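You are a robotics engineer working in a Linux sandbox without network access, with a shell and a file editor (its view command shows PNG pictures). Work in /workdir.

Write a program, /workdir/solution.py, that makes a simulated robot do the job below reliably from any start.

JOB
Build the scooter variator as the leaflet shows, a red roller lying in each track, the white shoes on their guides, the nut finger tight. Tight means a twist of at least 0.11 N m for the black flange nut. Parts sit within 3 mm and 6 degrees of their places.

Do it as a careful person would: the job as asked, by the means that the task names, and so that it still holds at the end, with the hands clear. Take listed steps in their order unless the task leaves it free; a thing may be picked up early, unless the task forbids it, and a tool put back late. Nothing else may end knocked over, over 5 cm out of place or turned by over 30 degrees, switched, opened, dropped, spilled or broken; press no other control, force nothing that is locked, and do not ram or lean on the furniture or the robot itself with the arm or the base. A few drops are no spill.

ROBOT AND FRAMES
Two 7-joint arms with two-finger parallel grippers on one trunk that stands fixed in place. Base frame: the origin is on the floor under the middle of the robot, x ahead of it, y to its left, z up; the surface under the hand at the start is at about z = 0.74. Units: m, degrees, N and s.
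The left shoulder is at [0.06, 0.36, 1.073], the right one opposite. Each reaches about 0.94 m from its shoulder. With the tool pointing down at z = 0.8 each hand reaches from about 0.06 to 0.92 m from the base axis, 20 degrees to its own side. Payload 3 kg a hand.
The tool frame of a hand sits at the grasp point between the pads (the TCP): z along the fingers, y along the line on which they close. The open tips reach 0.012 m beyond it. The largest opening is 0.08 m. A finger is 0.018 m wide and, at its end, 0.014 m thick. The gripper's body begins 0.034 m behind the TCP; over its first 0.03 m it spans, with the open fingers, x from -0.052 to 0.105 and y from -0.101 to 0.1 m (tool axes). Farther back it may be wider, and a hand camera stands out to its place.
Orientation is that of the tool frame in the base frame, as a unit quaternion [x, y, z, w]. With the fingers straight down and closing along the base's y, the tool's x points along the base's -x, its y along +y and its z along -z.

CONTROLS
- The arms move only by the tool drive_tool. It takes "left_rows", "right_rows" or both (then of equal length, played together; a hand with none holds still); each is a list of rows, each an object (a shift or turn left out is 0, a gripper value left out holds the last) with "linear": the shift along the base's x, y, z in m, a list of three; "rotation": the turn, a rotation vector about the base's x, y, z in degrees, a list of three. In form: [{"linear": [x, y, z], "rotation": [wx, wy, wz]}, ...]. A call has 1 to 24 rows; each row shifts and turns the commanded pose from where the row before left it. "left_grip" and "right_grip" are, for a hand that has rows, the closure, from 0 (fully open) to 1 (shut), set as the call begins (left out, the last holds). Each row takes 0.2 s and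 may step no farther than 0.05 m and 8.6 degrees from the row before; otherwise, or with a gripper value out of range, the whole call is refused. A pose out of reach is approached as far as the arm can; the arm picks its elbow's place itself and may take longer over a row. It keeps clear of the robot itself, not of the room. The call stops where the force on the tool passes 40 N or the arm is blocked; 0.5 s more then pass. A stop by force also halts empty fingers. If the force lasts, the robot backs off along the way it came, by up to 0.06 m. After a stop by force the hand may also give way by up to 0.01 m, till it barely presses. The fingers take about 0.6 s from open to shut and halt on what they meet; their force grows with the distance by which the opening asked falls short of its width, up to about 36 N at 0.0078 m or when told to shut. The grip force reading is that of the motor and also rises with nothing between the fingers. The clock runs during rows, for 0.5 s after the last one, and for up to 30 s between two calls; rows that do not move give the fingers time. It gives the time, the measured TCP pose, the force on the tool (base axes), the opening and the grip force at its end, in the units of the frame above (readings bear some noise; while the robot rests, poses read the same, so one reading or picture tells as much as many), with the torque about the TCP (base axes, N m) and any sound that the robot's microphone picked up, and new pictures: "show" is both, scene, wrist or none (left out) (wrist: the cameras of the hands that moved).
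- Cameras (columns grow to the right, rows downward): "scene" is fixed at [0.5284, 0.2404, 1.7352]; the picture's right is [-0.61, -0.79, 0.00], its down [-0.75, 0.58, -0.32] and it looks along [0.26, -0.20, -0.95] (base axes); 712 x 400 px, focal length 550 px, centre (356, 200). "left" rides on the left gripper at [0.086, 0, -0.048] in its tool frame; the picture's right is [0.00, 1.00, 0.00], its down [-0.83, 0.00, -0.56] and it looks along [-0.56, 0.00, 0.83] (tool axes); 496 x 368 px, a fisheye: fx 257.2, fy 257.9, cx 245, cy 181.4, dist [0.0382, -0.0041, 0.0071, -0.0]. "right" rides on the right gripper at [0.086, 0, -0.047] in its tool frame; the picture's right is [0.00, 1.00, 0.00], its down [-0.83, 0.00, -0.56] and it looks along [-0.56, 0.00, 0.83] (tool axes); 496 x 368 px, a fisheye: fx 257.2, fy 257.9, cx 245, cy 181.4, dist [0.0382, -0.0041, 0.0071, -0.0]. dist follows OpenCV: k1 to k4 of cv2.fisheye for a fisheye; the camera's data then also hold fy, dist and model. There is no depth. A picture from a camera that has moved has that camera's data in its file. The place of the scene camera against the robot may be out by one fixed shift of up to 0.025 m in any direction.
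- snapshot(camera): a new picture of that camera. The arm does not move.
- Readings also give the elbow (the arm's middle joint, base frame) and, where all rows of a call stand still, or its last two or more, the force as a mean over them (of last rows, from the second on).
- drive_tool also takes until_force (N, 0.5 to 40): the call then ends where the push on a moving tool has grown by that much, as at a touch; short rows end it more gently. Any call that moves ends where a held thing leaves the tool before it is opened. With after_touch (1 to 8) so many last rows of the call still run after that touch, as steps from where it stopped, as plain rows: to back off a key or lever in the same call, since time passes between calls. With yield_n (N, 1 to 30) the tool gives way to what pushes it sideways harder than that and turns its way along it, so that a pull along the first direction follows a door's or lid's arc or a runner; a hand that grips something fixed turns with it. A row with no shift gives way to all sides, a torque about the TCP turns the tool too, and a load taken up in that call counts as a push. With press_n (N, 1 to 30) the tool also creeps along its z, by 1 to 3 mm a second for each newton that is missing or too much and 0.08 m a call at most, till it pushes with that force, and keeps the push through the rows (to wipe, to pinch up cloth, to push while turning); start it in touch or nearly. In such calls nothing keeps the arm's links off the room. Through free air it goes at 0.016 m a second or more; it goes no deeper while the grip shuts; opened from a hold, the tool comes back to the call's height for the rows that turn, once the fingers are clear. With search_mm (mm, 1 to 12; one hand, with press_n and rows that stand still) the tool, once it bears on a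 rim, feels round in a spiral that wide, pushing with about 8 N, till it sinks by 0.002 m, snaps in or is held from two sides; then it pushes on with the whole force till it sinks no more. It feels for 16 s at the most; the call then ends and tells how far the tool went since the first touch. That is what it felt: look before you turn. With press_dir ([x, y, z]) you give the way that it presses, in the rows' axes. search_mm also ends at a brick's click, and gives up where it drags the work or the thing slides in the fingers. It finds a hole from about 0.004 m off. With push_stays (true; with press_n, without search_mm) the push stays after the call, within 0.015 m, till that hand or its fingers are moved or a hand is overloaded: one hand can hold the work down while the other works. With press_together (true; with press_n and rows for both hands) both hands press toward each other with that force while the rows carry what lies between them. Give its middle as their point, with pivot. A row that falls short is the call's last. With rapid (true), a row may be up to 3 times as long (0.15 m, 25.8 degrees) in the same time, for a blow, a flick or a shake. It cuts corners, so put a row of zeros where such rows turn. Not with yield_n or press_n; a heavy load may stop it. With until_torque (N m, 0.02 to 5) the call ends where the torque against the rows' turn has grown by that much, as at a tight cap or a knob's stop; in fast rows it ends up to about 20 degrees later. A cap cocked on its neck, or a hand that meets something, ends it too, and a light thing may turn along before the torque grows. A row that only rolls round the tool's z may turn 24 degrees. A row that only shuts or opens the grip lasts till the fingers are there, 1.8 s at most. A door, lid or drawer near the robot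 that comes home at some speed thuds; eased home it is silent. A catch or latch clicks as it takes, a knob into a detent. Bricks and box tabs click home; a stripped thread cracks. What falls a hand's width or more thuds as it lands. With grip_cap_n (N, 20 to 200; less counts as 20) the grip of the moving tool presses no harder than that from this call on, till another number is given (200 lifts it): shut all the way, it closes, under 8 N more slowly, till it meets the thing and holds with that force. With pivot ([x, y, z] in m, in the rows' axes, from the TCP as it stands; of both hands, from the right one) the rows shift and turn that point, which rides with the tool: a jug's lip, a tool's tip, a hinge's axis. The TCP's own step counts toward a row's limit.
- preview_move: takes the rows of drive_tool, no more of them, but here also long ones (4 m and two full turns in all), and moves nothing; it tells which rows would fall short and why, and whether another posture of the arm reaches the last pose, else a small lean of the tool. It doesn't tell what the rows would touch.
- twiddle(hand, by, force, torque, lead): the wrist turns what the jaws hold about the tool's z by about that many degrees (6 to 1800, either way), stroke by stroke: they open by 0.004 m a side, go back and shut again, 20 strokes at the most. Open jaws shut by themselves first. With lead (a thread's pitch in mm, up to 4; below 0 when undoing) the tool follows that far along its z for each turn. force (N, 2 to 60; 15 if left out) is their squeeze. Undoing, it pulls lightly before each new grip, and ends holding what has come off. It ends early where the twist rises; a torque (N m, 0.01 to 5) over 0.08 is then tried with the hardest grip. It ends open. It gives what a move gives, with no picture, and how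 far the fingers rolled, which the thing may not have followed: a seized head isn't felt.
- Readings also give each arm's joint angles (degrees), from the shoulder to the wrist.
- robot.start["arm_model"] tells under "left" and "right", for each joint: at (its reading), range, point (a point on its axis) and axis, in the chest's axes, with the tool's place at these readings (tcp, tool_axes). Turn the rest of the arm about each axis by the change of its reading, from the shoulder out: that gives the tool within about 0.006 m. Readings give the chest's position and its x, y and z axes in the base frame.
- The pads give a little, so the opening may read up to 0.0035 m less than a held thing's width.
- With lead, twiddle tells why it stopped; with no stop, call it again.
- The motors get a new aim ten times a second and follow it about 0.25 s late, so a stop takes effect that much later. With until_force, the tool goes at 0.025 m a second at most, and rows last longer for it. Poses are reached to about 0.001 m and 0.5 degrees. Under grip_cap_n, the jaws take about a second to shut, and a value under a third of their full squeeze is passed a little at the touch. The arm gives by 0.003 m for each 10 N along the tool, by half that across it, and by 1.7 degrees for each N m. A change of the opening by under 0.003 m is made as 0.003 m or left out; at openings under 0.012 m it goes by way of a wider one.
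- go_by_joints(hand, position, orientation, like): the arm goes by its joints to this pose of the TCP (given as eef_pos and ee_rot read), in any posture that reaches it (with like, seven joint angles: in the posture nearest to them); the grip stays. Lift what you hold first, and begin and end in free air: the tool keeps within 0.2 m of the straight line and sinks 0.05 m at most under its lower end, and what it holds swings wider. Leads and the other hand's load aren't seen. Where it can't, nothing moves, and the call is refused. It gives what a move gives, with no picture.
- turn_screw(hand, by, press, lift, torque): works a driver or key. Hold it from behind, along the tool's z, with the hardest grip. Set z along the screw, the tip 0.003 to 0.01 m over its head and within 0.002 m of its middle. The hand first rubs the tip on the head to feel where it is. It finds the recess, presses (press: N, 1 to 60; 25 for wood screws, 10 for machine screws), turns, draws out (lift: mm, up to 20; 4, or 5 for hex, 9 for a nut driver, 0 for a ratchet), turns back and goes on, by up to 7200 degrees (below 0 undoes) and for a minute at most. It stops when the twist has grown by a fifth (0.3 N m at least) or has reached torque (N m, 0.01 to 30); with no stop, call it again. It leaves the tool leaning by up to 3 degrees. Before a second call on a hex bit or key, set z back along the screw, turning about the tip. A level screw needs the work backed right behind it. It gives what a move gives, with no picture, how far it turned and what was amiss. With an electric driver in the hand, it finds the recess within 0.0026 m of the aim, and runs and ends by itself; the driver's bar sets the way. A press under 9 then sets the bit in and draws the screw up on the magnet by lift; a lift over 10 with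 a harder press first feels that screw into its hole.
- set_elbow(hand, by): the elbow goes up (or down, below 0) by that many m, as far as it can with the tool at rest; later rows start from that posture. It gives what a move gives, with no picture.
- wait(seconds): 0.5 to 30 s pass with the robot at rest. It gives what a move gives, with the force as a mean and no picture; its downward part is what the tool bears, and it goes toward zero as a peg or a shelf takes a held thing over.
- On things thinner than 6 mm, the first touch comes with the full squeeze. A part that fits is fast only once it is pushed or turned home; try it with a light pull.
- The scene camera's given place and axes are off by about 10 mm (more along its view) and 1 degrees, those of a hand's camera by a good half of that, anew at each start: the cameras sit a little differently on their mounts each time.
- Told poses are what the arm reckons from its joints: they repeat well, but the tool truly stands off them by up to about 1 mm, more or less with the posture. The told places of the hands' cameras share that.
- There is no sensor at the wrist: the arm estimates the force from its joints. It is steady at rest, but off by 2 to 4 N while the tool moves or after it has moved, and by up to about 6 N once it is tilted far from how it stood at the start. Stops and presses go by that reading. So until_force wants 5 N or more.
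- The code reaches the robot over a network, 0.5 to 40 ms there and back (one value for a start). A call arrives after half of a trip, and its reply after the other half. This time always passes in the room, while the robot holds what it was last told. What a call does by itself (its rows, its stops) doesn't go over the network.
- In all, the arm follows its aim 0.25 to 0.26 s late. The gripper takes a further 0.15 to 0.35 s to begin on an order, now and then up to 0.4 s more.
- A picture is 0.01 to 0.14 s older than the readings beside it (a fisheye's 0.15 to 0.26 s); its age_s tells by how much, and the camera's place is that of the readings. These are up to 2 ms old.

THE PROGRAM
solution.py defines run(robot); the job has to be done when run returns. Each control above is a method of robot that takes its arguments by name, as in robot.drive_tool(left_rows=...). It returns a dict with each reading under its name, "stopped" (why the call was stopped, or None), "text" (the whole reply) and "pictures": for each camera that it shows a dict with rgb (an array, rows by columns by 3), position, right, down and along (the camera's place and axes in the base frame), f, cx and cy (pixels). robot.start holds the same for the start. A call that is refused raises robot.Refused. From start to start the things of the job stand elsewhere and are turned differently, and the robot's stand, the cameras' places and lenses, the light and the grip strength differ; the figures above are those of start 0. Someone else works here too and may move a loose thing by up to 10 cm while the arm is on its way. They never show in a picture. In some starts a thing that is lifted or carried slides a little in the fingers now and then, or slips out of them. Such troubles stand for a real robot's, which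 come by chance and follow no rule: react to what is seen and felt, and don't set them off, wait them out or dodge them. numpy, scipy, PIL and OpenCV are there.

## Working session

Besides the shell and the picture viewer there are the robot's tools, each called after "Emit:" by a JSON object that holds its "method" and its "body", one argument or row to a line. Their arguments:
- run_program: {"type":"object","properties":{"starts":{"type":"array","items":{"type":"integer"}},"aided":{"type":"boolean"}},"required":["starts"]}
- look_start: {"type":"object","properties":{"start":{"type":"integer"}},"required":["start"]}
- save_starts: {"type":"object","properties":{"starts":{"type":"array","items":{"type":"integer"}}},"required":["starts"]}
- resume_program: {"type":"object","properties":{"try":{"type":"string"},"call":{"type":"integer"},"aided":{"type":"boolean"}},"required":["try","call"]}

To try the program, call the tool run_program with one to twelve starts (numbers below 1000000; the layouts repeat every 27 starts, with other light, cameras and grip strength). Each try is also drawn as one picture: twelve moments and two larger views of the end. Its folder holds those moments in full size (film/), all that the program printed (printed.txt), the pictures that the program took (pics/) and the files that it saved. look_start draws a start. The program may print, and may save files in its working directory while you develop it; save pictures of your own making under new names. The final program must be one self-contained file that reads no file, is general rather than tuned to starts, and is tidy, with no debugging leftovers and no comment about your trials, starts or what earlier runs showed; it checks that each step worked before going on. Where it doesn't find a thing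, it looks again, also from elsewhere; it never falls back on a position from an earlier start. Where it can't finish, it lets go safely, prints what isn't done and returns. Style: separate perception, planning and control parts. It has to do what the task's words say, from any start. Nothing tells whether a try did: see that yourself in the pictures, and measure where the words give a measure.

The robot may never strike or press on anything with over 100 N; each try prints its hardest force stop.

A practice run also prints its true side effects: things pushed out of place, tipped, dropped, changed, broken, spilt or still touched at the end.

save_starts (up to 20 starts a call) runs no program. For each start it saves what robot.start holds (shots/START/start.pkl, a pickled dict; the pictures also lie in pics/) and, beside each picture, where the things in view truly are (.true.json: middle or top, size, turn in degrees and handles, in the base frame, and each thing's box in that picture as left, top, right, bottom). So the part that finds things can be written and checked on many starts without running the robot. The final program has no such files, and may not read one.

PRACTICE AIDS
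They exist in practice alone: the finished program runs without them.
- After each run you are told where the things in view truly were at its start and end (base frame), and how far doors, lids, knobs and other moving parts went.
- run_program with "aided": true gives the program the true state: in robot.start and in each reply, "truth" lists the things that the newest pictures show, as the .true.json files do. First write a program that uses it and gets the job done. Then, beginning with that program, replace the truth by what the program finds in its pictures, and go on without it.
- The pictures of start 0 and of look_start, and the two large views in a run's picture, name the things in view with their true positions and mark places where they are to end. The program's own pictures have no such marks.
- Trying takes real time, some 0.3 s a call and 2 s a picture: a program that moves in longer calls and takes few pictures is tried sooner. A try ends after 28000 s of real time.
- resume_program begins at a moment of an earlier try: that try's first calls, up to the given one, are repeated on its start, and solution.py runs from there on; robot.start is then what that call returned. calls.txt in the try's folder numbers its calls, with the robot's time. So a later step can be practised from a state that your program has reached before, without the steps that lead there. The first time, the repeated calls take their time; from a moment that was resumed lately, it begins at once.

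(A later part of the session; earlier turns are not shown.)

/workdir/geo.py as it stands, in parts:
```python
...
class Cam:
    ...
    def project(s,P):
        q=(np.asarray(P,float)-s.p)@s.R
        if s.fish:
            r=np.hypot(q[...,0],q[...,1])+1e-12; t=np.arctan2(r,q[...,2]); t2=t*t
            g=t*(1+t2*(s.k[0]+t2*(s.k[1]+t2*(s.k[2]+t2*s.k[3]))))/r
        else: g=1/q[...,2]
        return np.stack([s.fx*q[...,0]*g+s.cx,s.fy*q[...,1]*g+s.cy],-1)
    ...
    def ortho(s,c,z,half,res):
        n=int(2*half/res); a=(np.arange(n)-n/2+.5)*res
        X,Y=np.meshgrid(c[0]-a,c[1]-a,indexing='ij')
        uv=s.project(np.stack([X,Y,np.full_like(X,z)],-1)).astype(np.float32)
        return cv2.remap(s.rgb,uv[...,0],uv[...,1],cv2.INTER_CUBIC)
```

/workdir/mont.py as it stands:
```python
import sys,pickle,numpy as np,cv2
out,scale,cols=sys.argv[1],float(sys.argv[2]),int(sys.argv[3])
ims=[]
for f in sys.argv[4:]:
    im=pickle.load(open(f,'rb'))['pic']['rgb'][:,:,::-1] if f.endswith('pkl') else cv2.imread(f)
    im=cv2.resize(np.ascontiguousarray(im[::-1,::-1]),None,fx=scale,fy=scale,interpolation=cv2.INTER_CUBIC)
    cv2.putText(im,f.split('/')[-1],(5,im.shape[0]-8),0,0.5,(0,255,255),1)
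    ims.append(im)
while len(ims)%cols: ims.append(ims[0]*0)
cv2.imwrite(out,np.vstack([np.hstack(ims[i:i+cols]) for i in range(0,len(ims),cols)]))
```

View /workdir/tmp/a.png

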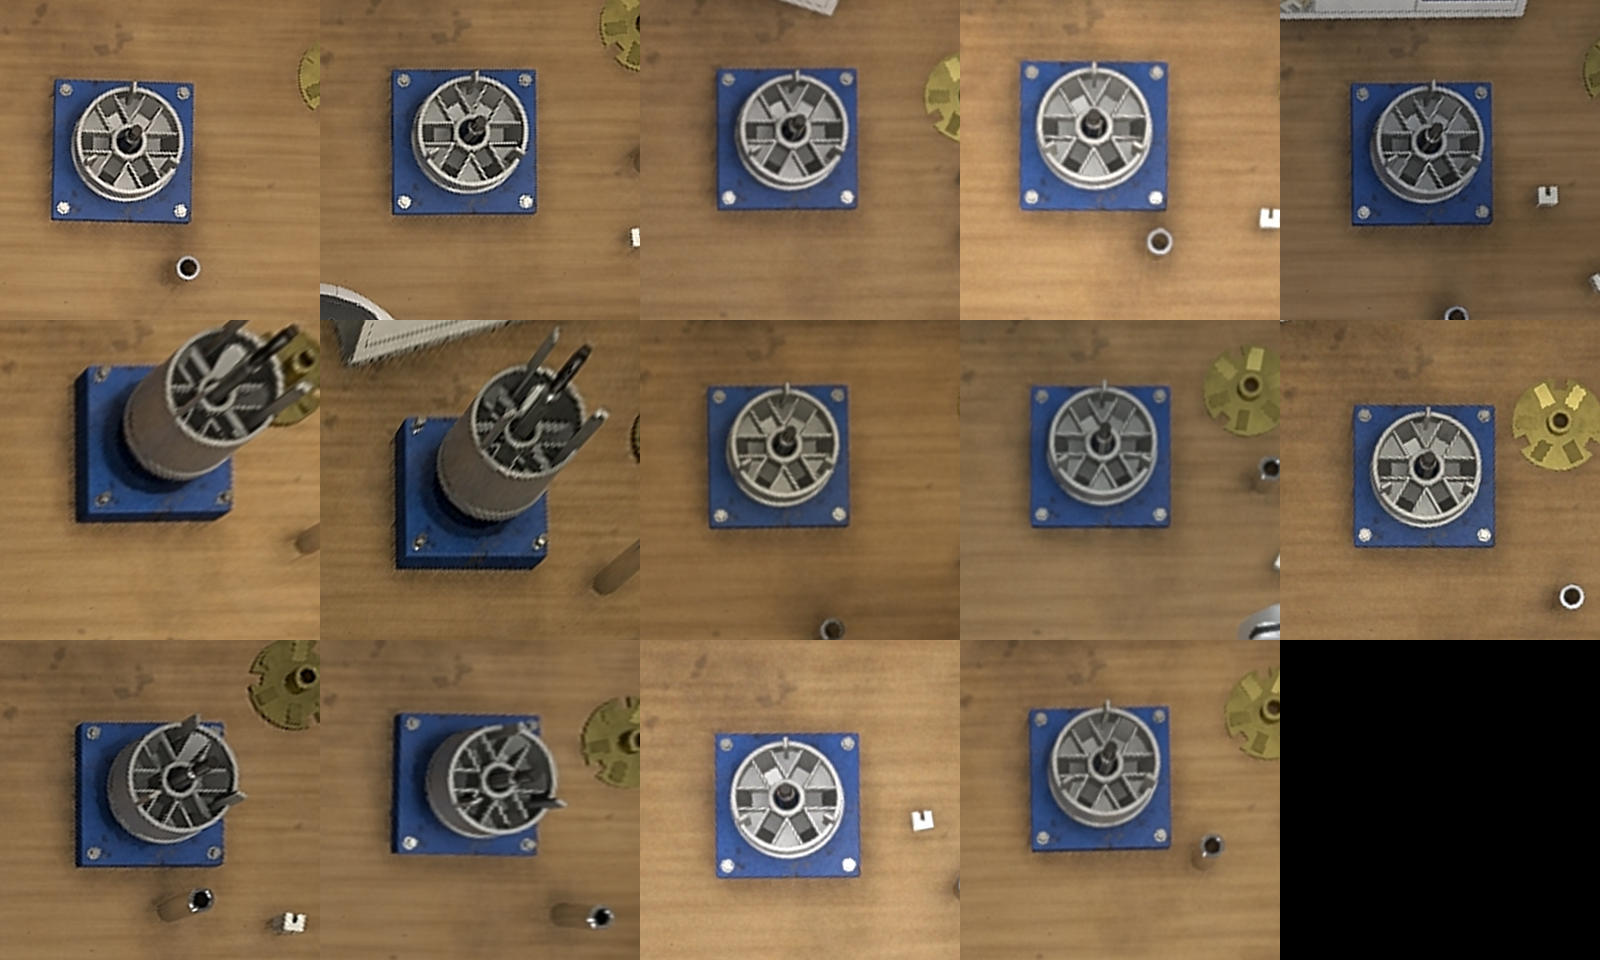

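```bash
cd /workdir; cat > devlib.py <<'EOF'
import numpy as np, pickle, os
from scipy.spatial.transform import Rotation as Rot
DOWN = np.diag([-1.0, 1.0, -1.0])
def Rz(a): return Rot.from_euler('z', a, degrees=True).as_matrix()
def orient(yaw, tilt=0, toward=0):
    return Rz(toward) @ Rot.from_euler('y', -tilt, degrees=True).as_matrix() @ Rz(yaw-toward) @ DOWN
def reach(side,p,R):
    v=np.array(p)-0.207*R[:,2]-np.array([0.06,0.36 if side=='left' else -0.36,1.073])
    a=v@R[:,2]; b=np.linalg.norm(v-a*R[:,2])
    return np.hypot(a,b-0.088)
class Arm:
    def __init__(s, robot, side):
        s.robot, s.side, s.last = robot, side, robot.start
        s.o=np.zeros(3)
    @property
    def p(s): return np.array(s.last[s.side+'_eef_pos'])
    @property
    def R(s): return Rot.from_quat(s.last[s.side+'_ee_rot']).as_matrix()
    @property
    def yaw(s):
        z=s.R[:,2]; ax=np.cross(z,[0,0,-1.]); n=np.linalg.norm(ax)
        U=Rot.from_rotvec(ax/max(n,1e-9)*np.arcsin(min(n,1))).as_matrix()@s.R
        y=np.degrees(np.arctan2(-U[1,0],-U[0,0]))
        j=s.last[s.side+'_joint angles'][6]-15
        return y+360*np.round((j-y)/360)
    def rep(s,tag=''):
        l=s.last; g=lambda k:l[s.side+'_'+k]
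        print(tag,s.side,'p',s.p,'F',g('force'),'M',g('moment'),'w',g('gripper_width'),g('gripper_force'),'stop',l['stopped'],'t',l['clock'],'j',g('joint angles'))
    def drive(s,rows,grip=None,**kw):
        if grip is not None: kw[s.side+'_grip']=grip
        s.last=s.robot.drive_tool(**{s.side+'_rows':rows},**kw); return s.last
    def move(s, p, yaw=None, tilt=0, toward=0, grip=None, step=0.04, fine=False, **kw):
        p=np.array(p,float)
        R0=s.R; y0=s.yaw
        if yaw is None: R=R0; yaw=y0
        else: R=orient(yaw,tilt,toward)
        if reach(s.side,p,R)>0.716: print('UNREACHABLE',p,yaw,tilt,reach(s.side,p,R)); return False
        t0=Rot.from_matrix(R0@(Rz(y0)@DOWN).T).as_rotvec(); t1=Rot.from_matrix(R@(Rz(yaw)@DOWN).T).as_rotvec()
        d = p - s.p
        n = int(max(1, np.ceil(np.linalg.norm(d)/step), np.ceil((abs(yaw-y0)+np.degrees(np.linalg.norm(t1-t0)))/8)))
        Rs=[Rot.from_rotvec(t0+(t1-t0)*k/n).as_matrix()@Rz(y0+(yaw-y0)*k/n)@DOWN for k in range(n+1)]
        rows = [dict(linear=(d/n).tolist(), rotation=Rot.from_matrix(Rs[k+1]@Rs[k].T).as_rotvec(degrees=True).tolist()) for k in range(n)]
        while rows:
            s.drive(rows[:24],grip,**kw); rows = rows[24:]
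            if s.last['stopped']: break
        if fine:
            for i in range(3):
                d=p-s.p; w=Rot.from_matrix(R@s.R.T).as_rotvec(degrees=True)
                if np.linalg.norm(d)<0.00025 and np.linalg.norm(w)<0.2: break
                s.drive([dict(linear=d.tolist(),rotation=w.tolist()),{'linear':[0,0,0]}])
        s.rep('move %s err %s %.2f'%(np.round(p,4),np.round((s.p-p)*1e3,1),Rot.from_matrix(R@s.R.T).magnitude()*57.3))
        return True
    def grip(s,g,n=4,**kw):
        s.drive([{'linear':[0,0,0]}]*n,g,**kw); s.rep('grip')
    def snap(s, name, cam=None):
        s.last=s.robot.wait(seconds=0.5)
        r = s.robot.snapshot(camera=cam or s.side)
        pickle.dump(dict(pic=r['pictures'][cam or s.side], p=s.p, R=s.R, w=s.last[s.side+'_gripper_width'],j=s.last[s.side+'_joint angles'], truth=r.get('truth')), open(name+'.pkl','wb'))
        return r
    def look(s, target, dist, yaw=0, tilt=0, toward=0, name='x', aim=(-0.56,0,0.83)):
        R = orient(yaw,tilt,toward)
        cam = np.array(target) - R @ np.array(aim) * dist
        if s.move(cam - R @ np.array([0.086,0,-0.048]), yaw,tilt,toward):
            return s.snap(name)
EOF
cat > solution.py <<'EOF'
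import sys; sys.path.insert(0,'/workdir')
from devlib import *
def run(robot):
    L, R = Arm(robot,'left'), Arm(robot,'right')
    R.move([0.5,-0.35,1.05])
    c=np.array([0.78,0.06,0.78])
    L.move([0.77,0.07,0.87],0)
    for i in range(2):
        L.last=robot.wait(seconds=0.5); L.rep('wait')
    L.drive([{'linear':[0,0,0]}]); L.rep('zero')
    L.drive([{'linear':[0.001,0,0]}]); L.rep('1mm')
    L.drive([{'linear':[0.0003,0,0]}]); L.rep('.3mm')
    L.drive([{'linear':[0,0,-0.02]}]); L.rep('-20mm')
    L.drive([{'linear':[0,0,0.02]}]); L.rep('+20mm')
    L.drive([{'linear':[0,0,0]}]); L.rep('zero')
    for i,y in enumerate([90,45,0,-45,-90,-135,-180,-215]):
        L.move([0.775,0.062,0.86],y); L.snap('L%d'%i); L.rep()
    L.move([0.76,0.068,0.85],-200,25,-20); L.snap('L8')
    L.move([0.75,0.07,0.85],-180,15,0); L.snap('L9')
    L.move([0.74,0.07,0.92],-90,0,0); L.snap('L10')
    L.move([0.78,0.02,0.86],-90,20,-90); L.snap('L11')
    L.move([0.76,0.06,0.86],0,15,0); L.snap('L12')
    L.move([0.74,0.06,0.84],0,15,0); L.snap('L13')
    L.move([0.76,0.06,0.91],0,0,0); L.snap('L14')
    L.grip(0.5); L.snap('L15')
    L.grip(0.8); L.snap('L16')
    L.grip(1.0); L.snap('L17')
    L.grip(0.0)
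    L.move([0.5,0.38,1.0],0)
    R.move([0.7,-0.1,0.95],-150,15,30)
    for i,(y,t) in enumerate([(-150,25),(-200,25),(-100,25),(-150,38)]):
        R.move([0.77,0.055,0.86],y,t,30); R.snap('R%d'%i)
    R.move([0.74,-0.0,0.89],-60,15,30); R.snap('R4')
    R.move([0.76,0.04,0.88],30,15,30); R.snap('R5')
    R.move([0.86,-0.165,0.82],-165,28,15); R.snap('plate0')
    R.move([0.85,-0.165,0.79],-165,28,15); R.snap('plate1')
    R.move([0.89,-0.28,0.79],-175,28,5); R.snap('nut0')
    R.move([0.90,-0.28,0.77],-175,28,5); R.snap('nut1')
    R.move([0.74,-0.25,0.82],-175,15,5)
    R.move([0.741,-0.312,0.775],-175,0,5); R.snap('shoe0')
    R.move([0.735,-0.312,0.775],-175,25,5); R.snap('shoe1')
    R.move([0.741,-0.312,0.775],-90,0,5); R.snap('shoe2')
    R.move([0.741,-0.312,0.775],0,0,5); R.snap('shoe3')
    R.move([0.72,-0.312,0.775],0,15,5); R.snap('shoe4')
    R.move([0.6,-0.2,1.0],0)
EOF
```

```text
(no output)
```

Emit:
{"method": "run_program", "body": {
  "starts": [0],
  "aided": true
}}

```text
start 0: the program ran to its end; ended at 121 s after 139 calls; force stops 0; side effects: none; picture: runs/004_start0/film.png
truly, at the start (base frame, m): pulley sleeve middle [0.665, -0.001, 0.761], turned -65.0 degrees; ramp plate middle [0.869, -0.165, 0.747], turned -63.0 degrees; red roller weight middle [0.755, 0.38, 0.757], turned -90.0 degrees; red roller weight middle [0.755, 0.33, 0.757], turned -90.0 degrees; red roller weight middle [0.755, 0.28, 0.757], turned -90.0 degrees; red roller weight middle [0.855, 0.38, 0.757], turned -90.0 degrees; red roller weight middle [0.848, 0.33, 0.757], turned -90.0 degrees; red roller weight middle [0.855, 0.28, 0.757], turned -90.0 degrees; white guide shoe middle [0.679, -0.193, 0.749], turned -14.0 degrees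; white guide shoe middle [0.664, -0.239, 0.749], turned 26.0 degrees; white guide shoe middle [0.741, -0.312, 0.749], turned 25.0 degrees; black flange nut middle [0.91, -0.28, 0.746], turned -77.0 degrees
truly, at the end (base frame, m): pulley sleeve middle [0.665, -0.001, 0.761], turned -65.0 degrees; ramp plate middle [0.869, -0.165, 0.747], turned -63.0 degrees; red roller weight middle [0.755, 0.38, 0.757], turned -90.0 degrees; red roller weight middle [0.755, 0.33, 0.757], turned -90.0 degrees; red roller weight middle [0.755, 0.28, 0.757], turned -90.0 degrees; red roller weight middle [0.855, 0.38, 0.757], turned -90.0 degrees; red roller weight middle [0.848, 0.33, 0.757], turned -90.0 degrees; red roller weight middle [0.855, 0.28, 0.757], turned -90.0 degrees; white guide shoe middle [0.679, -0.193, 0.749], turned -14.0 degrees; white guide shoe middle [0.664, -0.239, 0.749], turned 26.0 degrees; white guide shoe middle [0.741, -0.312, 0.749], turned 25.0 degrees; black flange nut middle [0.91, -0.28, 0.746], turned -77.0 degrees; black damper rubber middle [0.685, -0.492, 0.754], turned -90.0 degrees; black damper rubber middle [0.81, -0.492, 0.754], turned -90.0 degrees
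9 -157.5   75.7] 169.48 right p [ 0.6851 -0.1175  0.9557] F [1.5, 1.6, -2.1] M [-0.13, 0.14, 0.0] w 0.0799 0.1 stop None t 89.5 j [84.3, 82.2, -93.5, 103.9, 92.5, 82.7, 118.9]
move [ 0.86  -0.165  0.82 ] err [-174.9   47.5  135.7] 28.76 right p [ 0.6851 -0.1175  0.9557] F [1.4, 1.6, -2.1] M [-0.13, 0.12, 0.0] w 0.0799 0.1 stop None t 92.7 j [84.3, 82.2, -93.5, 103.9, 92.5, 82.7, 118.9]
move [ 0.85  -0.165  0.79 ] err [-164.9   47.5  165.7] 28.76 right p [ 0.6851 -0.1175  0.9557] F [1.4, 1.6, -2.2] M [-0.12, 0.12, 0.0] w 0.0799 0.1 stop None t 96.0 j [84.3, 82.2, -93.5, 103.9, 92.5, 82.7, 118.9]
move [ 0.89 -0.28  0.79] err [-204.9  162.5  165.7] 37.73 right p [ 0.6851 -0.1175  0.9557] F [1.4, 1.6, -2.2] M [-0.13, 0.13, 0.0] w 0.0799 0.2 stop None t 99.2 j [84.3, 82.2, -93.5, 103.9, 92.5, 82.7, 118.9]
move [ 0.9  -0.28  0.77] err [-214.9  162.5  185.7] 37.73 right p [ 0.6851 -0.1175  0.9557] F [1.4, 1.6, -2.2] M [-0.13, 0.12, 0.0] w 0.0799 0.0 stop None t 102.5 j [84.3, 82.2, -93.5, 103.9, 92.5, 82.7, 118.9]
move [ 0.74 -0.25  0.82] err [-54.9 132.5 135.7] 35.34 right p [ 0.6851 -0.1175  0.9557] F [1.4, 1.6, -2.3] M [-0.13, 0.11, 0.0] w 0.0799 0.0 stop None t 105.8 j [84.3, 82.2, -93.5, 103.9, 92.5, 82.7, 118.9]
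move [ 0.741 -0.312  0.775] err [-55.9 194.5 180.7] 38.14 right p [ 0.6851 -0.1175  0.9557] F [1.4, 1.6, -2.2] M [-0.13, 0.11, 0.0] w 0.0799 0.0 stop None t 107.9 j [84.3, 82.2, -93.5, 103.9, 92.5, 82.7, 118.9]
move [ 0.735 -0.312  0.775] err [-49.9 194.5 180.7] 36.80 right p [ 0.6851 -0.1175  0.9557] F [1.3, 1.6, -2.2] M [-0.12, 0.11, -0.01] w 0.0799 0.1 stop None t 111.2 j [84.3, 82.2, -93.5, 103.9, 92.5, 82.7, 118.9]
move [ 0.741 -0.312  0.775] err [-55.9 194.5 180.7] 51.27 right p [ 0.6851 -0.1175  0.9557] F [1.3, 1.6, -2.3] M [-0.12, 0.1, -0.01] w 0.0799 0.1 stop None t 113.7 j [84.3, 82.2, -93.5, 103.9, 92.5, 82.7, 118.9]
move [ 0.741 -0.312  0.775] err [-55.9 194.5 180.7] 139.77 right p [ 0.6851 -0.1175  0.9557] F [1.2, 1.6, -2.3] M [-0.12, 0.1, -0.02] w 0.0799 0.0 stop None t 116.2 j [84.3, 82.2, -93.5, 103.9, 92.5, 82.7, 118.9]
move [ 0.72  -0.312  0.775] err [-34.9 194.5 180.7] 140.31 right p [ 0.6851 -0.1175  0.9557] F [1.2, 1.6, -2.3] M [-0.11, 0.1, -0.02] w 0.0799 0.1 stop None t 118.8 j [84.3, 82.2, -93.5, 103.9, 92.5, 82.7, 118.9]
move [ 0.6 -0.2  1. ] err [ 85.1  82.5 -44.3] 139.77 right p [ 0.6851 -0.1175  0.9557] F [1.3, 1.6, -2.2] M [-0.12, 0.1, -0.02] w 0.0799 0.0 stop None t 121.3 j [84.3, 82.2, -93.5, 103.9, 92.5, 82.7, 118.9]
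```

```bash
cd /workdir; sed -e 's/ M \[[^]]*\]//' -e 's/stop None//' runs/004_start0/printed.txt | grep -v '^ left' | head -36 | cut -c1-200
```

```text
move [ 0.5  -0.35  1.05] err [-0.4 -0.5 -0.1] 0.16 right p [ 0.4996 -0.3505  1.0499] F [-0.5, 1.4, -2.1] w 0.0799 0.1  t 1.9 j [7.5, -17.4, -6.0, 140.7, -2.2, 56.4, 2.7]
move [0.77 0.07 0.87] err [0.2 0.1 0.9] 0.16 left p [0.7702 0.0701 0.8709] F [0.5, 0.1, -0.2] w 0.0799 0.1  t 4.5 j [17.6, 54.3, 7.3, 64.9, -6.7, 61.4, 25.1]
wait left p [0.7693 0.0699 0.8701] F [0.0, -0.8, -0.7] w 0.0799 0.0  t 5.5 j [17.6, 53.9, 7.3, 65.7, -6.7, 60.9, 25.1]
wait left p [0.7693 0.0699 0.8701] F [0.0, -0.7, -0.7] w 0.0799 0.2  t 6.5 j [17.6, 53.9, 7.3, 65.7, -6.7, 60.9, 25.1]
zero left p [0.7693 0.0699 0.8701] F [-0.1, -0.6, -0.8] w 0.0799 0.0  t 7.3 j [17.6, 53.9, 7.3, 65.7, -6.7, 60.9, 25.1]
1mm left p [0.7707 0.0702 0.8702] F [-0.5, 0.0, -1.1] w 0.0799 0.0  t 8.0 j [17.6, 54.3, 7.2, 65.0, -6.7, 61.1, 25.0]
.3mm left p [0.7707 0.0702 0.8703] F [-0.5, 0.1, -1.1] w 0.0799 0.0  t 8.7 j [17.6, 54.2, 7.2, 65.1, -6.7, 61.1, 25.0]
-20mm left p [0.7711 0.0697 0.851 ] F [-0.6, -0.6, -0.5] w 0.0799 0.0  t 9.4 j [17.7, 56.0, 7.1, 64.8, -6.8, 59.6, 25.1]
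+20mm left p [0.7711 0.0699 0.8706] F [-0.4, -0.4, 0.8] w 0.0799 0.0  t 10.3 j [17.7, 54.4, 7.2, 64.8, -6.6, 61.2, 25.0]
zero left p [0.7712 0.0698 0.8705] F [-0.3, -0.4, 0.6] w 0.0799 0.0  t 11.1 j [17.7, 54.4, 7.2, 64.8, -6.6, 61.3, 25.0]
move [0.775 0.062 0.86 ] err [-0.4 -0.6 -0.4] 0.30 left p [0.7746 0.0614 0.8596] F [-0.9, -1.5, 0.0] w 0.0799 0.0  t 14.1 j [27.4, 56.9, -7.9, 61.9, 7.7, 61.5, 109.6]
move [0.775 0.062 0.86 ] err [ 0.4  0.7 -0.8] 0.46 left p [0.7754 0.0627 0.8592] F [0.0, -0.3, -0.8] w 0.0799 0.0  t 16.9 j [23.2, 57.2, -0.9, 61.0, 0.5, 62.2, 67.5]
move [0.775 0.062 0.86 ] err [ 0.  -0.1  0.5] 0.47 left p [0.775  0.0619 0.8605] F [0.3, -0.2, 0.5] w 0.0799 0.1  t 19.7 j [18.7, 57.0, 6.5, 61.5, -6.1, 61.8, 24.6]
move [0.775 0.062 0.86 ] err [-0.2  0.1  0. ] 0.12 left p [0.7748 0.0621 0.86  ] F [-0.8, -0.5, -0.3] w 0.0799 0.0  t 22.5 j [14.6, 57.5, 13.4, 61.7, -12.7, 62.0, -17.1]
move [0.775 0.062 0.86 ] err [-0.3  1.1  0.1] 0.20 left p [0.7747 0.0631 0.8601] F [-1.3, 0.3, -1.2] w 0.0799 0.1  t 25.2 j [10.5, 58.4, 20.2, 61.7, -19.3, 62.8, -59.8]
move [0.775 0.062 0.86 ] err [ 0.5  0.  -0.4] 0.64 left p [0.7755 0.062  0.8596] F [0.7, -0.8, -0.8] w 0.0799 0.0  t 28.0 j [7.4, 60.4, 26.4, 60.2, -25.6, 64.6, -102.8]
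move [0.775 0.062 0.86 ] err [-0.2  0.   0.3] 0.20 left p [0.7748 0.062  0.8603] F [-0.8, -0.1, -1.0] w 0.0799 0.0  t 30.8 j [4.2, 61.8, 32.4, 60.2, -31.2, 65.9, -145.0]
move [0.775 0.062 0.86 ] err [0.3 0.5 0.4] 0.55 left p [0.7753 0.0625 0.8604] F [-0.4, -0.5, -0.3] w 0.0799 0.1  t 33.4 j [1.9, 63.3, 36.8, 59.9, -35.4, 67.0, -179.4]
move [0.76  0.068 0.85 ] err [-0.7  0.6 -0.9] 0.23 left p [0.7593 0.0686 0.8491] F [-0.4, -1.8, 0.2] w 0.0799 0.0  t 36.2 j [-4.1, 50.4, 29.6, 91.7, -51.5, 23.7, -144.5]
move [0.75 0.07 0.85] err [ 0.3  0.1 -0.2] 0.45 left p [0.7503 0.0701 0.8498] F [1.0, -0.4, 0.8] w 0.0799 0.0  t 38.8 j [0.6, 49.8, 28.4, 86.5, -42.5, 40.3, -131.2]
move [0.74 0.07 0.92] err [ 1.1  1.  -0.6] 0.14 left p [0.7411 0.071  0.9194] F [-0.5, -0.3, -0.7] w 0.0799 0.1  t 43.2 j [8.5, 45.5, 20.4, 75.7, -16.5, 61.7, -58.7]
move [0.78 0.02 0.86] err [ 0.5 -0.4  0.5] 0.24 left p [0.7805 0.0196 0.8605] F [0.6, 0.1, -1.4] w 0.0799 0.1  t 45.6 j [5.0, 61.0, 28.1, 63.6, -7.0, 52.3, -67.8]
move [0.76 0.06 0.86] err [-0.9  0.4  0.4] 0.64 left p [0.7591 0.0604 0.8604] F [0.3, -1.3, -0.7] w 0.0799 0.0  t 50.2 j [28.1, 46.0, -5.2, 85.8, -5.4, 34.6, 29.5]
move [0.74 0.06 0.84] err [-0.1 -0.8  0. ] 0.26 left p [0.7399 0.0592 0.84  ] F [0.2, 0.1, 0.2] w 0.0799 0.1  t 52.0 j [28.9, 45.2, -5.1, 90.7, -5.6, 30.6, 30.3]
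move [0.76 0.06 0.91] err [-0.2  0.5  0.1] 0.41 left p [0.7598 0.0605 0.9101] F [-0.9, 0.3, 0.9] w 0.0799 0.1  t 54.0 j [23.2, 49.1, 0.0, 67.9, 0.0, 62.8, 22.8]
grip left p [0.7601 0.0604 0.9099] F [-0.4, 0.5, 0.8] w 0.04 0.2  t 56.9 j [23.2, 49.2, 0.0, 67.8, 0.0, 62.9, 22.9]
grip left p [0.7601 0.0604 0.9099] F [-0.3, 0.4, 0.7] w 0.016 0.1  t 59.7 j [23.2, 49.2, 0.0, 67.8, 0.0, 62.9, 22.9]
grip left p [0.7601 0.0604 0.9099] F [-0.3, 0.4, 0.9] w 0.0 27.8  t 62.3 j [23.2, 49.2, 0.0, 67.8, 0.0, 62.9, 22.9]
grip left p [0.7601 0.0604 0.9099] F [-0.4, 0.7, 0.6] w 0.0799 0.1  t 65.3 j [23.2, 49.2, 0.0, 67.8, 0.0, 62.9, 22.9]
move [0.5  0.38 1.  ] err [0.5 0.1 0.2] 0.36 left p [0.5005 0.3801 1.0002] F [-0.2, -0.5, 0.5] w 0.0799 0.1  t 68.0 j [6.7, -13.0, -9.4, 144.2, -2.3, 48.7, -0.8]
move [ 0.7  -0.1   0.95] err [-14.6 -19.    5.9] 10.58 right p [ 0.6854 -0.119   0.9559] F [0.6, 1.8, -1.6] w 0.0799 0.0  t 73.9 j [84.2, 82.2, -93.6, 104.0, 92.5, 82.8, 118.7]
move [0.77  0.055 0.86 ] err [ -84.9 -172.5   95.7] 15.20 right p [ 0.6851 -0.1175  0.9557] F [1.5, 1.6, -2.2] w 0.0799 0.1  t 76.1 j [84.3, 82.2, -93.5, 103.9, 92.5, 82.7, 118.9]
move [0.77  0.055 0.86 ] err [ -84.9 -172.5   95.7] 61.42 right p [ 0.6851 -0.1175  0.9557] F [1.4, 1.6, -2.2] w 0.0799 0.0  t 79.4 j [84.3, 82.2, -93.5, 103.9, 92.5, 82.7, 118.9]
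move [0.77  0.055 0.86 ] err [ -84.9 -172.5   95.7] 40.92 right p [ 0.6851 -0.1175  0.9557] F [1.5, 1.6, -2.1] w 0.0799 0.0  t 81.9 j [84.3, 82.2, -93.5, 103.9, 92.5, 82.7, 118.9]
move [0.77  0.055 0.86 ] err [ -84.9 -172.5   95.7] 26.16 right p [ 0.6851 -0.1175  0.9557] F [1.5, 1.6, -2.1] w 0.0799 0.0  t 85.1 j [84.3, 82.2, -93.5, 103.9, 92.5, 82.7, 118.9]
move [ 0.74 -0.    0.89] err [ -54.9 -117.5   65.7] 79.47 right p [ 0.6851 -0.1175  0.9557] F [1.5, 1.6, -2.1] w 0.0799 0.0  t 87.7 j [84.3, 82.2, -93.5, 103.9, 92.5, 82.7, 118.9]
```

```bash
cd /workdir; python3 - <<'EOF'
s=open('devlib.py').read()
s=s.replace("j=s.last[s.side+'_joint angles'][6]-15","j=(s.last[s.side+'_joint angles'][6]-15)*(1 if s.side=='left' else -1)")
s=s.replace("print(tag,s.side,'p',s.p,'F',g('force'),'M',g('moment'),'w',g('gripper_width'),g('gripper_force'),'stop',l['stopped'],'t',l['clock'],'j',g('joint angles'))",
"print(tag,s.side[0],s.p,'F',g('force'),'w',g('gripper_width'),g('gripper_force'),l['stopped'] or '',l['clock'],np.round(g('joint angles')).astype(int))")
s=s.replace("s.rep('move %s err %s %.2f'%(np.round(p,4),","s.rep('mv err %s %.2f'%(")
open('devlib.py','w').write(s)
EOF
cat > solution.py <<'EOF'
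import sys; sys.path.insert(0,'/workdir')
from devlib import *
def run(robot):
    L, R = Arm(robot,'left'), Arm(robot,'right')
    L.move([0.5,0.38,1.05],0)
    R.move([0.7,-0.1,0.95],180,15,30)
    for i,(y,t) in enumerate([(210,25),(160,25),(110,25),(210,38),(240,25)]):
        R.move([0.77,0.055,0.86],y,t,30); R.snap('R%d'%i)
    R.move([0.74,-0.0,0.89],100,15,30); R.snap('R5')
    R.move([0.76,0.04,0.88],30,15,30); R.snap('R6')
    R.move([0.74,0.03,0.88],-30,12,30); R.snap('R7')
    R.move([0.74,-0.1,0.9],195,15,15)
    R.move([0.86,-0.165,0.82],195,28,15); R.snap('plate0')
    R.move([0.85,-0.165,0.79],195,28,15); R.snap('plate1')
    R.move([0.85,-0.165,0.79],110,20,15); R.snap('plate2')
    R.move([0.84,-0.165,0.79],15,15,15); R.snap('plate3')
    R.move([0.89,-0.28,0.79],185,28,5); R.snap('nut0')
    R.move([0.90,-0.28,0.77],185,28,5); R.snap('nut1')
    R.move([0.88,-0.28,0.785],5,22,5); R.snap('nut2')
    R.move([0.74,-0.25,0.82],185,15,5)
    R.move([0.741,-0.312,0.775],185,0,5); R.snap('shoe0')
    R.move([0.735,-0.312,0.775],185,25,5); R.snap('shoe1')
    R.move([0.741,-0.312,0.775],110,0,5); R.snap('shoe2')
    R.move([0.741,-0.312,0.775],25,0,5); R.snap('shoe3')
    R.move([0.72,-0.312,0.768],25,18,25); R.snap('shoe4')
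    R.move([0.741,-0.292,0.768],-65,18,-65); R.snap('shoe5')
    R.move([0.7,-0.1,0.9],0)
    R.move([0.665,-0.001,0.80],0); R.snap('sleeve0')
    R.move([0.665,-0.001,0.80],90); R.snap('sleeve1')
    R.move([0.665,-0.001,0.84],150); 
    R.move([0.665,-0.001,0.81],210,25,30); R.snap('sleeve2')
    R.move([0.6,-0.2,1.0],0)
EOF
```

```text
(no output)
```

Emit:
{"method": "run_program", "body": {
  "starts": [0],
  "aided": true
}}

```text
start 0: the program ran to its end; ended at 117 s after 82 calls; force stops 0; side effects: none; picture: runs/005_start0/film.png
truly, at the start (base frame, m): pulley sleeve middle [0.665, -0.001, 0.761], turned -65.0 degrees; ramp plate middle [0.869, -0.165, 0.747], turned -63.0 degrees; red roller weight middle [0.755, 0.38, 0.757], turned -90.0 degrees; red roller weight middle [0.755, 0.33, 0.757], turned -90.0 degrees; red roller weight middle [0.755, 0.28, 0.757], turned -90.0 degrees; red roller weight middle [0.855, 0.38, 0.757], turned -90.0 degrees; red roller weight middle [0.848, 0.33, 0.757], turned -90.0 degrees; red roller weight middle [0.855, 0.28, 0.757], turned -90.0 degrees; white guide shoe middle [0.679, -0.193, 0.749], turned -14.0 degrees; white guide shoe middle [0.664, -0.239, 0.749], turned 26.0 degrees; white guide shoe middle [0.741, -0.312, 0.749], turned 25.0 degrees; black flange nut middle [0.91, -0.28, 0.746], turned -77.0 degrees
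truly, at the end (base frame, m): pulley sleeve middle [0.665, -0.001, 0.761], turned -65.0 degrees; ramp plate middle [0.869, -0.165, 0.747], turned -63.0 degrees; red roller weight middle [0.755, 0.38, 0.757], turned -90.0 degrees; red roller weight middle [0.755, 0.33, 0.757], turned -90.0 degrees; red roller weight middle [0.755, 0.28, 0.757], turned -90.0 degrees; red roller weight middle [0.855, 0.38, 0.757], turned -90.0 degrees; red roller weight middle [0.848, 0.33, 0.757], turned -90.0 degrees; red roller weight middle [0.855, 0.28, 0.757], turned -90.0 degrees; white guide shoe middle [0.679, -0.193, 0.749], turned -14.0 degrees; white guide shoe middle [0.664, -0.239, 0.749], turned 26.0 degrees; white guide shoe middle [0.741, -0.312, 0.749], turned 25.0 degrees; black flange nut middle [0.91, -0.28, 0.746], turned -77.0 degrees; black damper rubber middle [0.685, -0.492, 0.754], turned -90.0 degrees; black damper rubber middle [0.81, -0.492, 0.754], turned -90.0 degrees
99 0.1  43.7 [   0   61   17   73  -28   22 -166]
mv err [0.1 0.8 0. ] 0.26 r [ 0.8501 -0.1642  0.79  ] F [-1.8, 0.7, -0.9] w 0.0799 0.0  45.5 [   1   63   15   75  -30   18 -163]
mv err [ 0.7  0.7 -0.3] 0.35 r [ 0.8507 -0.1643  0.7897] F [-0.3, 1.3, -1.5] w 0.0799 0.0  49.5 [ 12  63   2  69  -2  29 -95]
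mv err [ 0.   0.7 -0.7] 0.59 r [ 0.84   -0.1643  0.7893] F [-0.4, 1.1, -3.2] w 0.0799 0.1  53.7 [ 25  64 -16  67  22  37 -11]
mv err [0.5 0.6 0. ] 0.37 r [ 0.8905 -0.2794  0.79  ] F [0.3, 1.2, -1.5] w 0.0799 0.1  59.9 [  -4   66   14   66  -25   22 -166]
mv err [-0.7  0.1 -0.1] 0.20 r [ 0.8993 -0.2799  0.7699] F [-0.3, 0.1, 0.7] w 0.0799 0.0  61.9 [  -4   71   13   60  -25   23 -166]
mv err [-0.2 -0.1 -0.3] 0.26 r [ 0.8798 -0.2801  0.7847] F [-0.6, 0.4, -2.0] w 0.0799 0.1  68.2 [ 17  66 -16  66  25  29 -11]
mv err [1.5 0.9 0.1] 0.41 r [ 0.7415 -0.2491  0.8201] F [-0.9, 0.3, -1.6] w 0.0799 0.1  74.7 [  -6   41   15  105  -27   22 -157]
mv err [-1.1  0.6  0.4] 0.61 r [ 0.7399 -0.3114  0.7754] F [-0.4, 0.9, -2.2] w 0.0799 0.1  75.6 [ -13   49   19   93  -21   41 -169]
mv err [-0.3 -0.6 -0.3] 0.19 r [ 0.7347 -0.3126  0.7747] F [-1.3, 0.7, -0.9] w 0.0799 0.0  78.1 [  -4   44    4  110  -31    0 -156]
mv err [ 0.1  0.2 -0.2] 0.26 r [ 0.7411 -0.3118  0.7748] F [-1.2, 1.6, -2.0] w 0.0799 0.0  82.3 [   3   47    1   94   -2   39 -105]
mv err [ 0.4  0.1 -0.1] 0.29 r [ 0.7414 -0.3119  0.7749] F [-0.5, 0.5, -1.2] w 0.0799 0.1  86.2 [ 17  49 -15  93  17  41 -31]
mv err [ 0.3  0.5 -0.5] 0.26 r [ 0.7203 -0.3115  0.7675] F [-0.2, 1.6, -1.9] w 0.0799 0.0  88.6 [  7  43   0 110  30  12 -47]
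mv err [ 0.8 -0.5  0. ] 0.17 r [ 0.7418 -0.2925  0.768 ] F [0.4, 1.4, 0.5] w 0.0799 0.1  93.2 [ 47  61 -44  95  34  36  59]
mv err [-0.9  0.1  0.2] 0.26 r [ 0.6991 -0.0999  0.9002] F [0.0, 0.3, -1.8] w 0.0799 0.1  97.0 [ 47  40 -30  92  23  54   9]
mv err [ 0.7 -0.4 -0.1] 0.23 r [ 0.6657 -0.0014  0.7999] F [-0.2, 0.4, -1.1] w 0.0799 0.1  98.3 [ 51  52 -25  87  27  48  16]
mv err [0.4 0.6 0.1] 0.41 r [ 6.654e-01 -4.000e-04  8.001e-01] F [-0.1, 0.7, -2.4] w 0.0799 0.2  102.5 [ 38  48  -9  88   9  44 -64]
mv err [ 1.1 -0.4  0. ] 0.61 r [ 0.6661 -0.0014  0.84  ] F [0.1, 2.0, -1.5] w 0.0799 0.0  105.7 [  29   44    2   89   -2   48 -119]
mv err [-0.6 -1.  -0.4] 0.28 r [ 0.6644 -0.002   0.8096] F [0.4, 0.8, -0.4] w 0.0799 0.1  108.4 [  23   42    6  107  -22    6 -162]
mv err [ 0.8  0.1 -0.8] 0.26 r [ 0.6008 -0.1999  0.9992] F [0.2, 1.1, -1.8] w 0.0799 0.0  116.5 [ 43   8 -27 120   5  53  13]
```

```bash
cd /workdir; R=runs/005_start0; python3 mont.py tmp/a.png 1 4 $R/R0.pkl $R/R2.pkl $R/R3.pkl $R/R6.pkl $R/plate1.pkl $R/plate2.pkl $R/nut1.pkl $R/nut2.pkl $R/shoe1.pkl $R/shoe2.pkl $R/shoe4.pkl $R/shoe5.pkl runs/004_start0/L{6,12,16}.pkl $R/sleeve2.pkl
```

```text
(no output)
```

View /workdir/tmp/a.png

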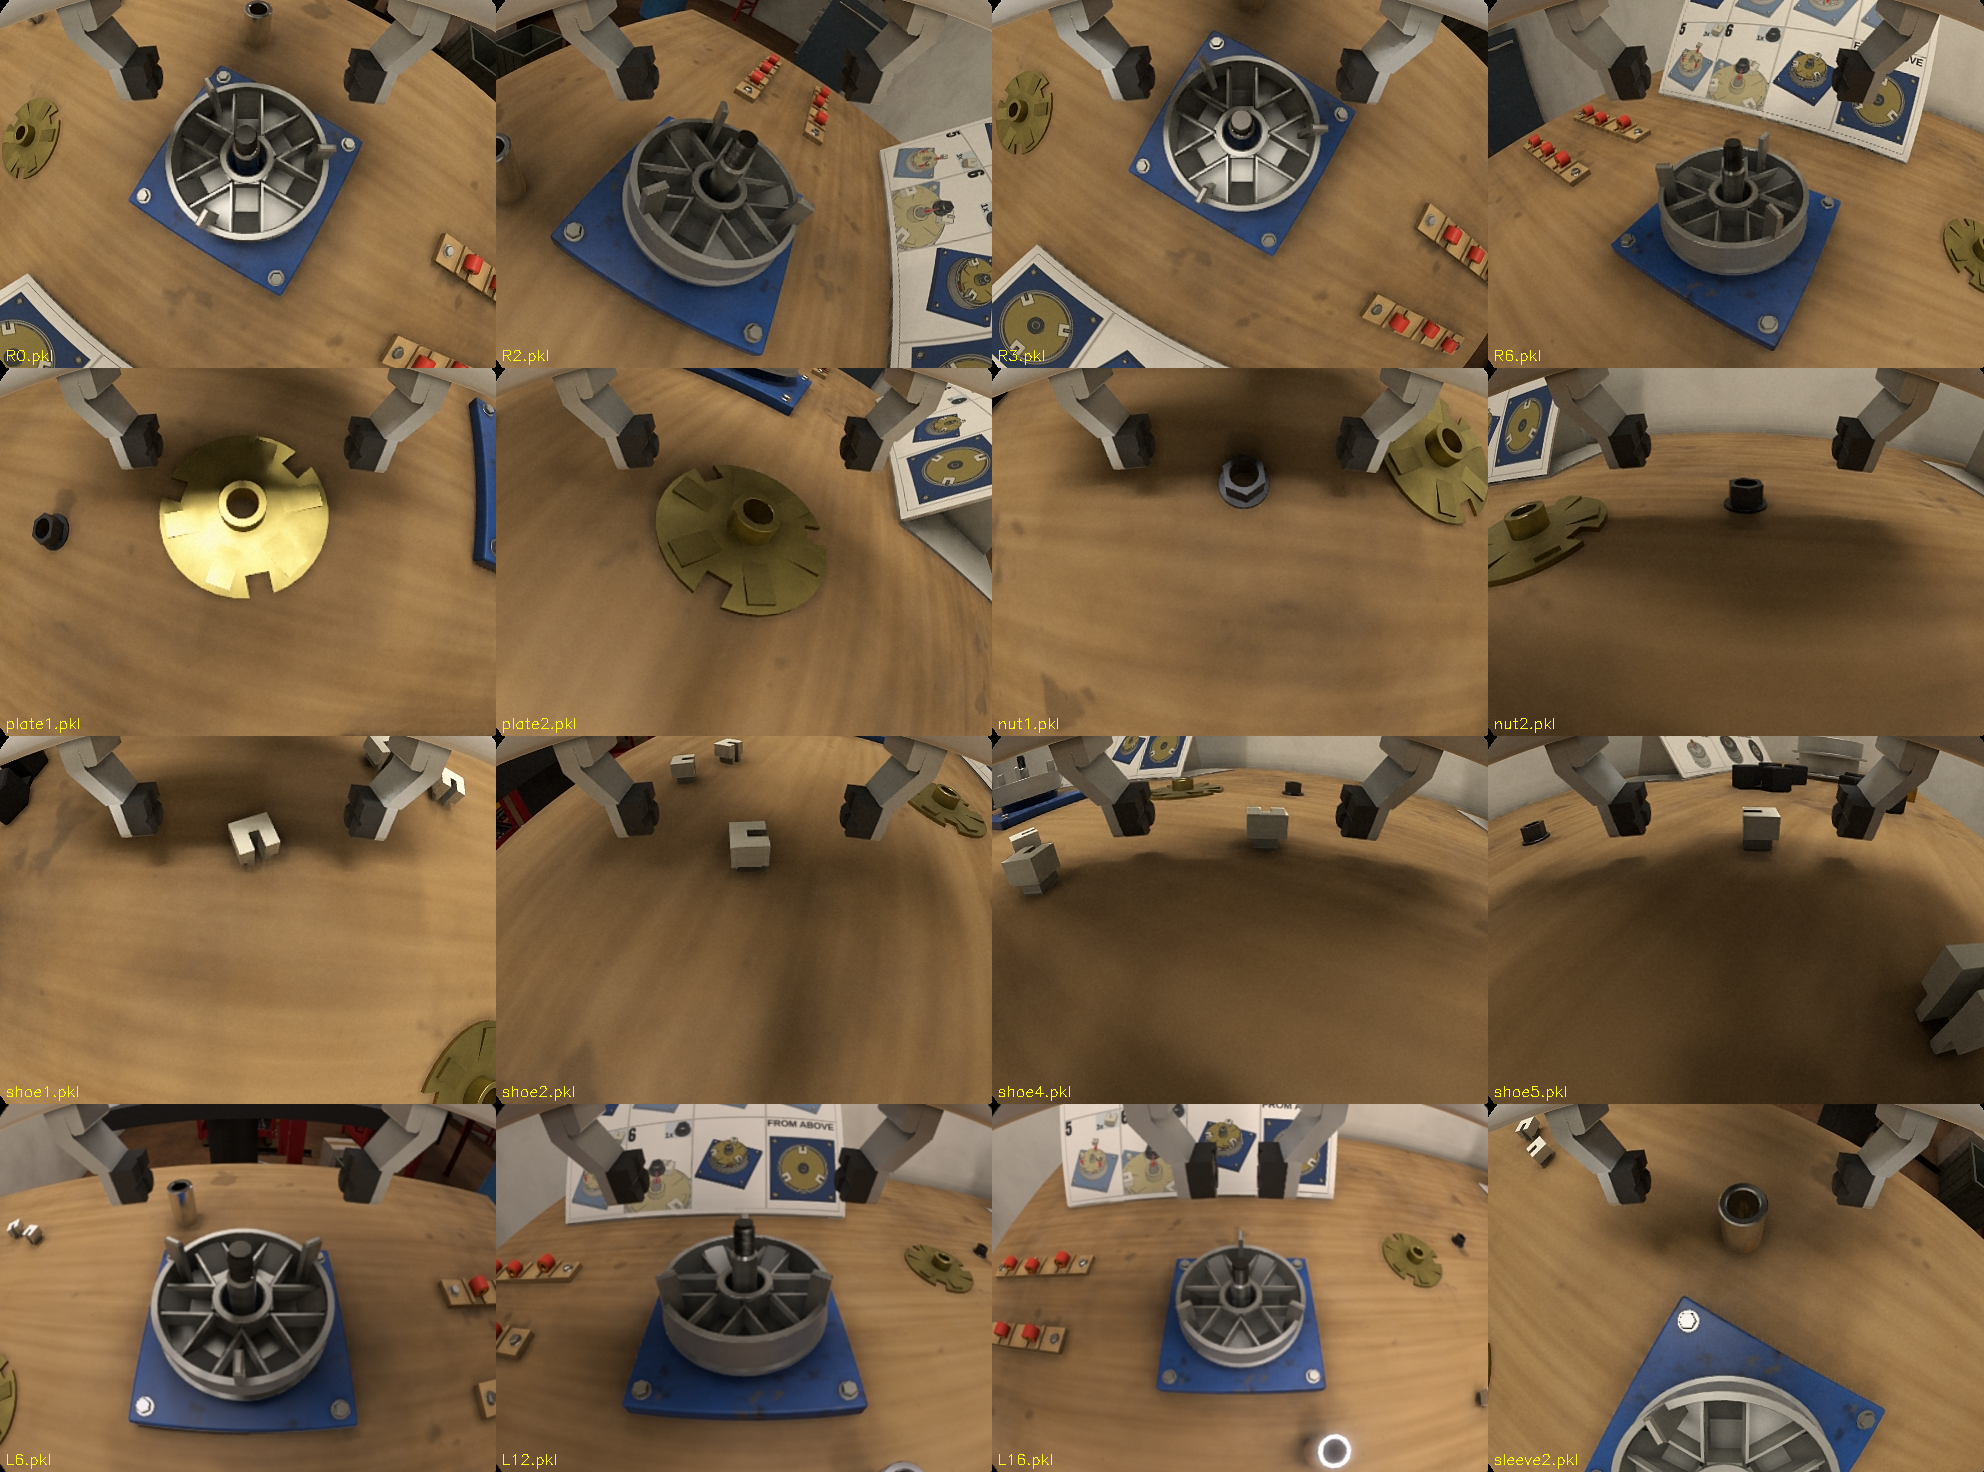

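```bash
cd /workdir; cat > t1.py <<'EOF'
from geo import *
from scipy.optimize import least_squares
obs={'R0':(0,[(223,76),(348,144),(275,277),(144,195)],(246,135),[(209,82),(328,149),(203,219)]),
'R2':(496,[(574,231),(752,331)],(748,138),[(722,104),(803,203),(653,188)]),
'R3':(992,[(1216,43),(1342,114),(1268,240),(1143,164)],(1241,122),[(1205,63),(1321,129),(1202,196)]),
'R6':(1488,[(1626,241),(1768,323),(1827,203)],(1733,144),[(1663,167),(1766,135),(1775,211)])}
P0=np.array([[.78+a,.06+b,.755] for a in(-.055,.055) for b in(-.055,.055)]+[[.78,.06,.82]]+[[.78+.042*np.cos(a),.06+.042*np.sin(a),.81] for a in np.radians([0,120,240])])
O=[]
for n,(o,b,s,g) in obs.items():
    pic=pickle.load(open(f'runs/005_start0/{n}.pkl','rb'))['pic']; c=Cam(pic); pr=c.project(P0)
    for pts,idx in ((b,[0,1,2,3]),([s],[4]),(g,[5,6,7])):
        for u,v in pts:
            uv=np.array([495-(u-o),367-v]); k=idx[np.argmin(np.linalg.norm(pr[idx]-uv,axis=1))]; O.append((pic,k,uv))
f=lambda x:np.concatenate([Cam(p,x[:6]).project(x[6:].reshape(-1,3)[k])-uv for p,k,uv in O])
r=least_squares(f,np.r_[np.zeros(6),P0.ravel()],x_scale=0.001)
print(r.x[:3]*1e3,np.degrees(r.x[3:6]),np.std(r.fun)); print(np.round((r.x[6:].reshape(-1,3)-[.78,.06,.74])*1e3,1))
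np.save('tmp/calR.npy',r.x[:6])
c=Cam(pickle.load(open(f'runs/005_start0/R3.pkl','rb'))['pic'],r.x[:6])
im=c.ortho((0.78,0.06),0.787,0.06,0.000125).copy()
for k in range(0,960,80):
    for j in range(0,960,80): cv2.drawMarker(im,(k,j),(255,255,0),0,5)
cv2.imwrite('tmp/a.png',im[:,:,::-1])
EOF
python3 t1.py
```

```text
[ -3.38645599  -2.4764683  -12.84749472] [ 0.29031314  1.43306342 -3.23105016] 0.8512305433565416
[[-53.1 -67.    9.4]
 [-60.3  59.5   5.4]
 [ 71.9 -61.1  10.3]
 [ 67.4  65.4   4. ]
 [  5.3   0.1  83.7]
 [ 54.1   2.4  65.8]
 [-21.4  41.5  64. ]
 [-17.5 -43.8  66.6]]
```

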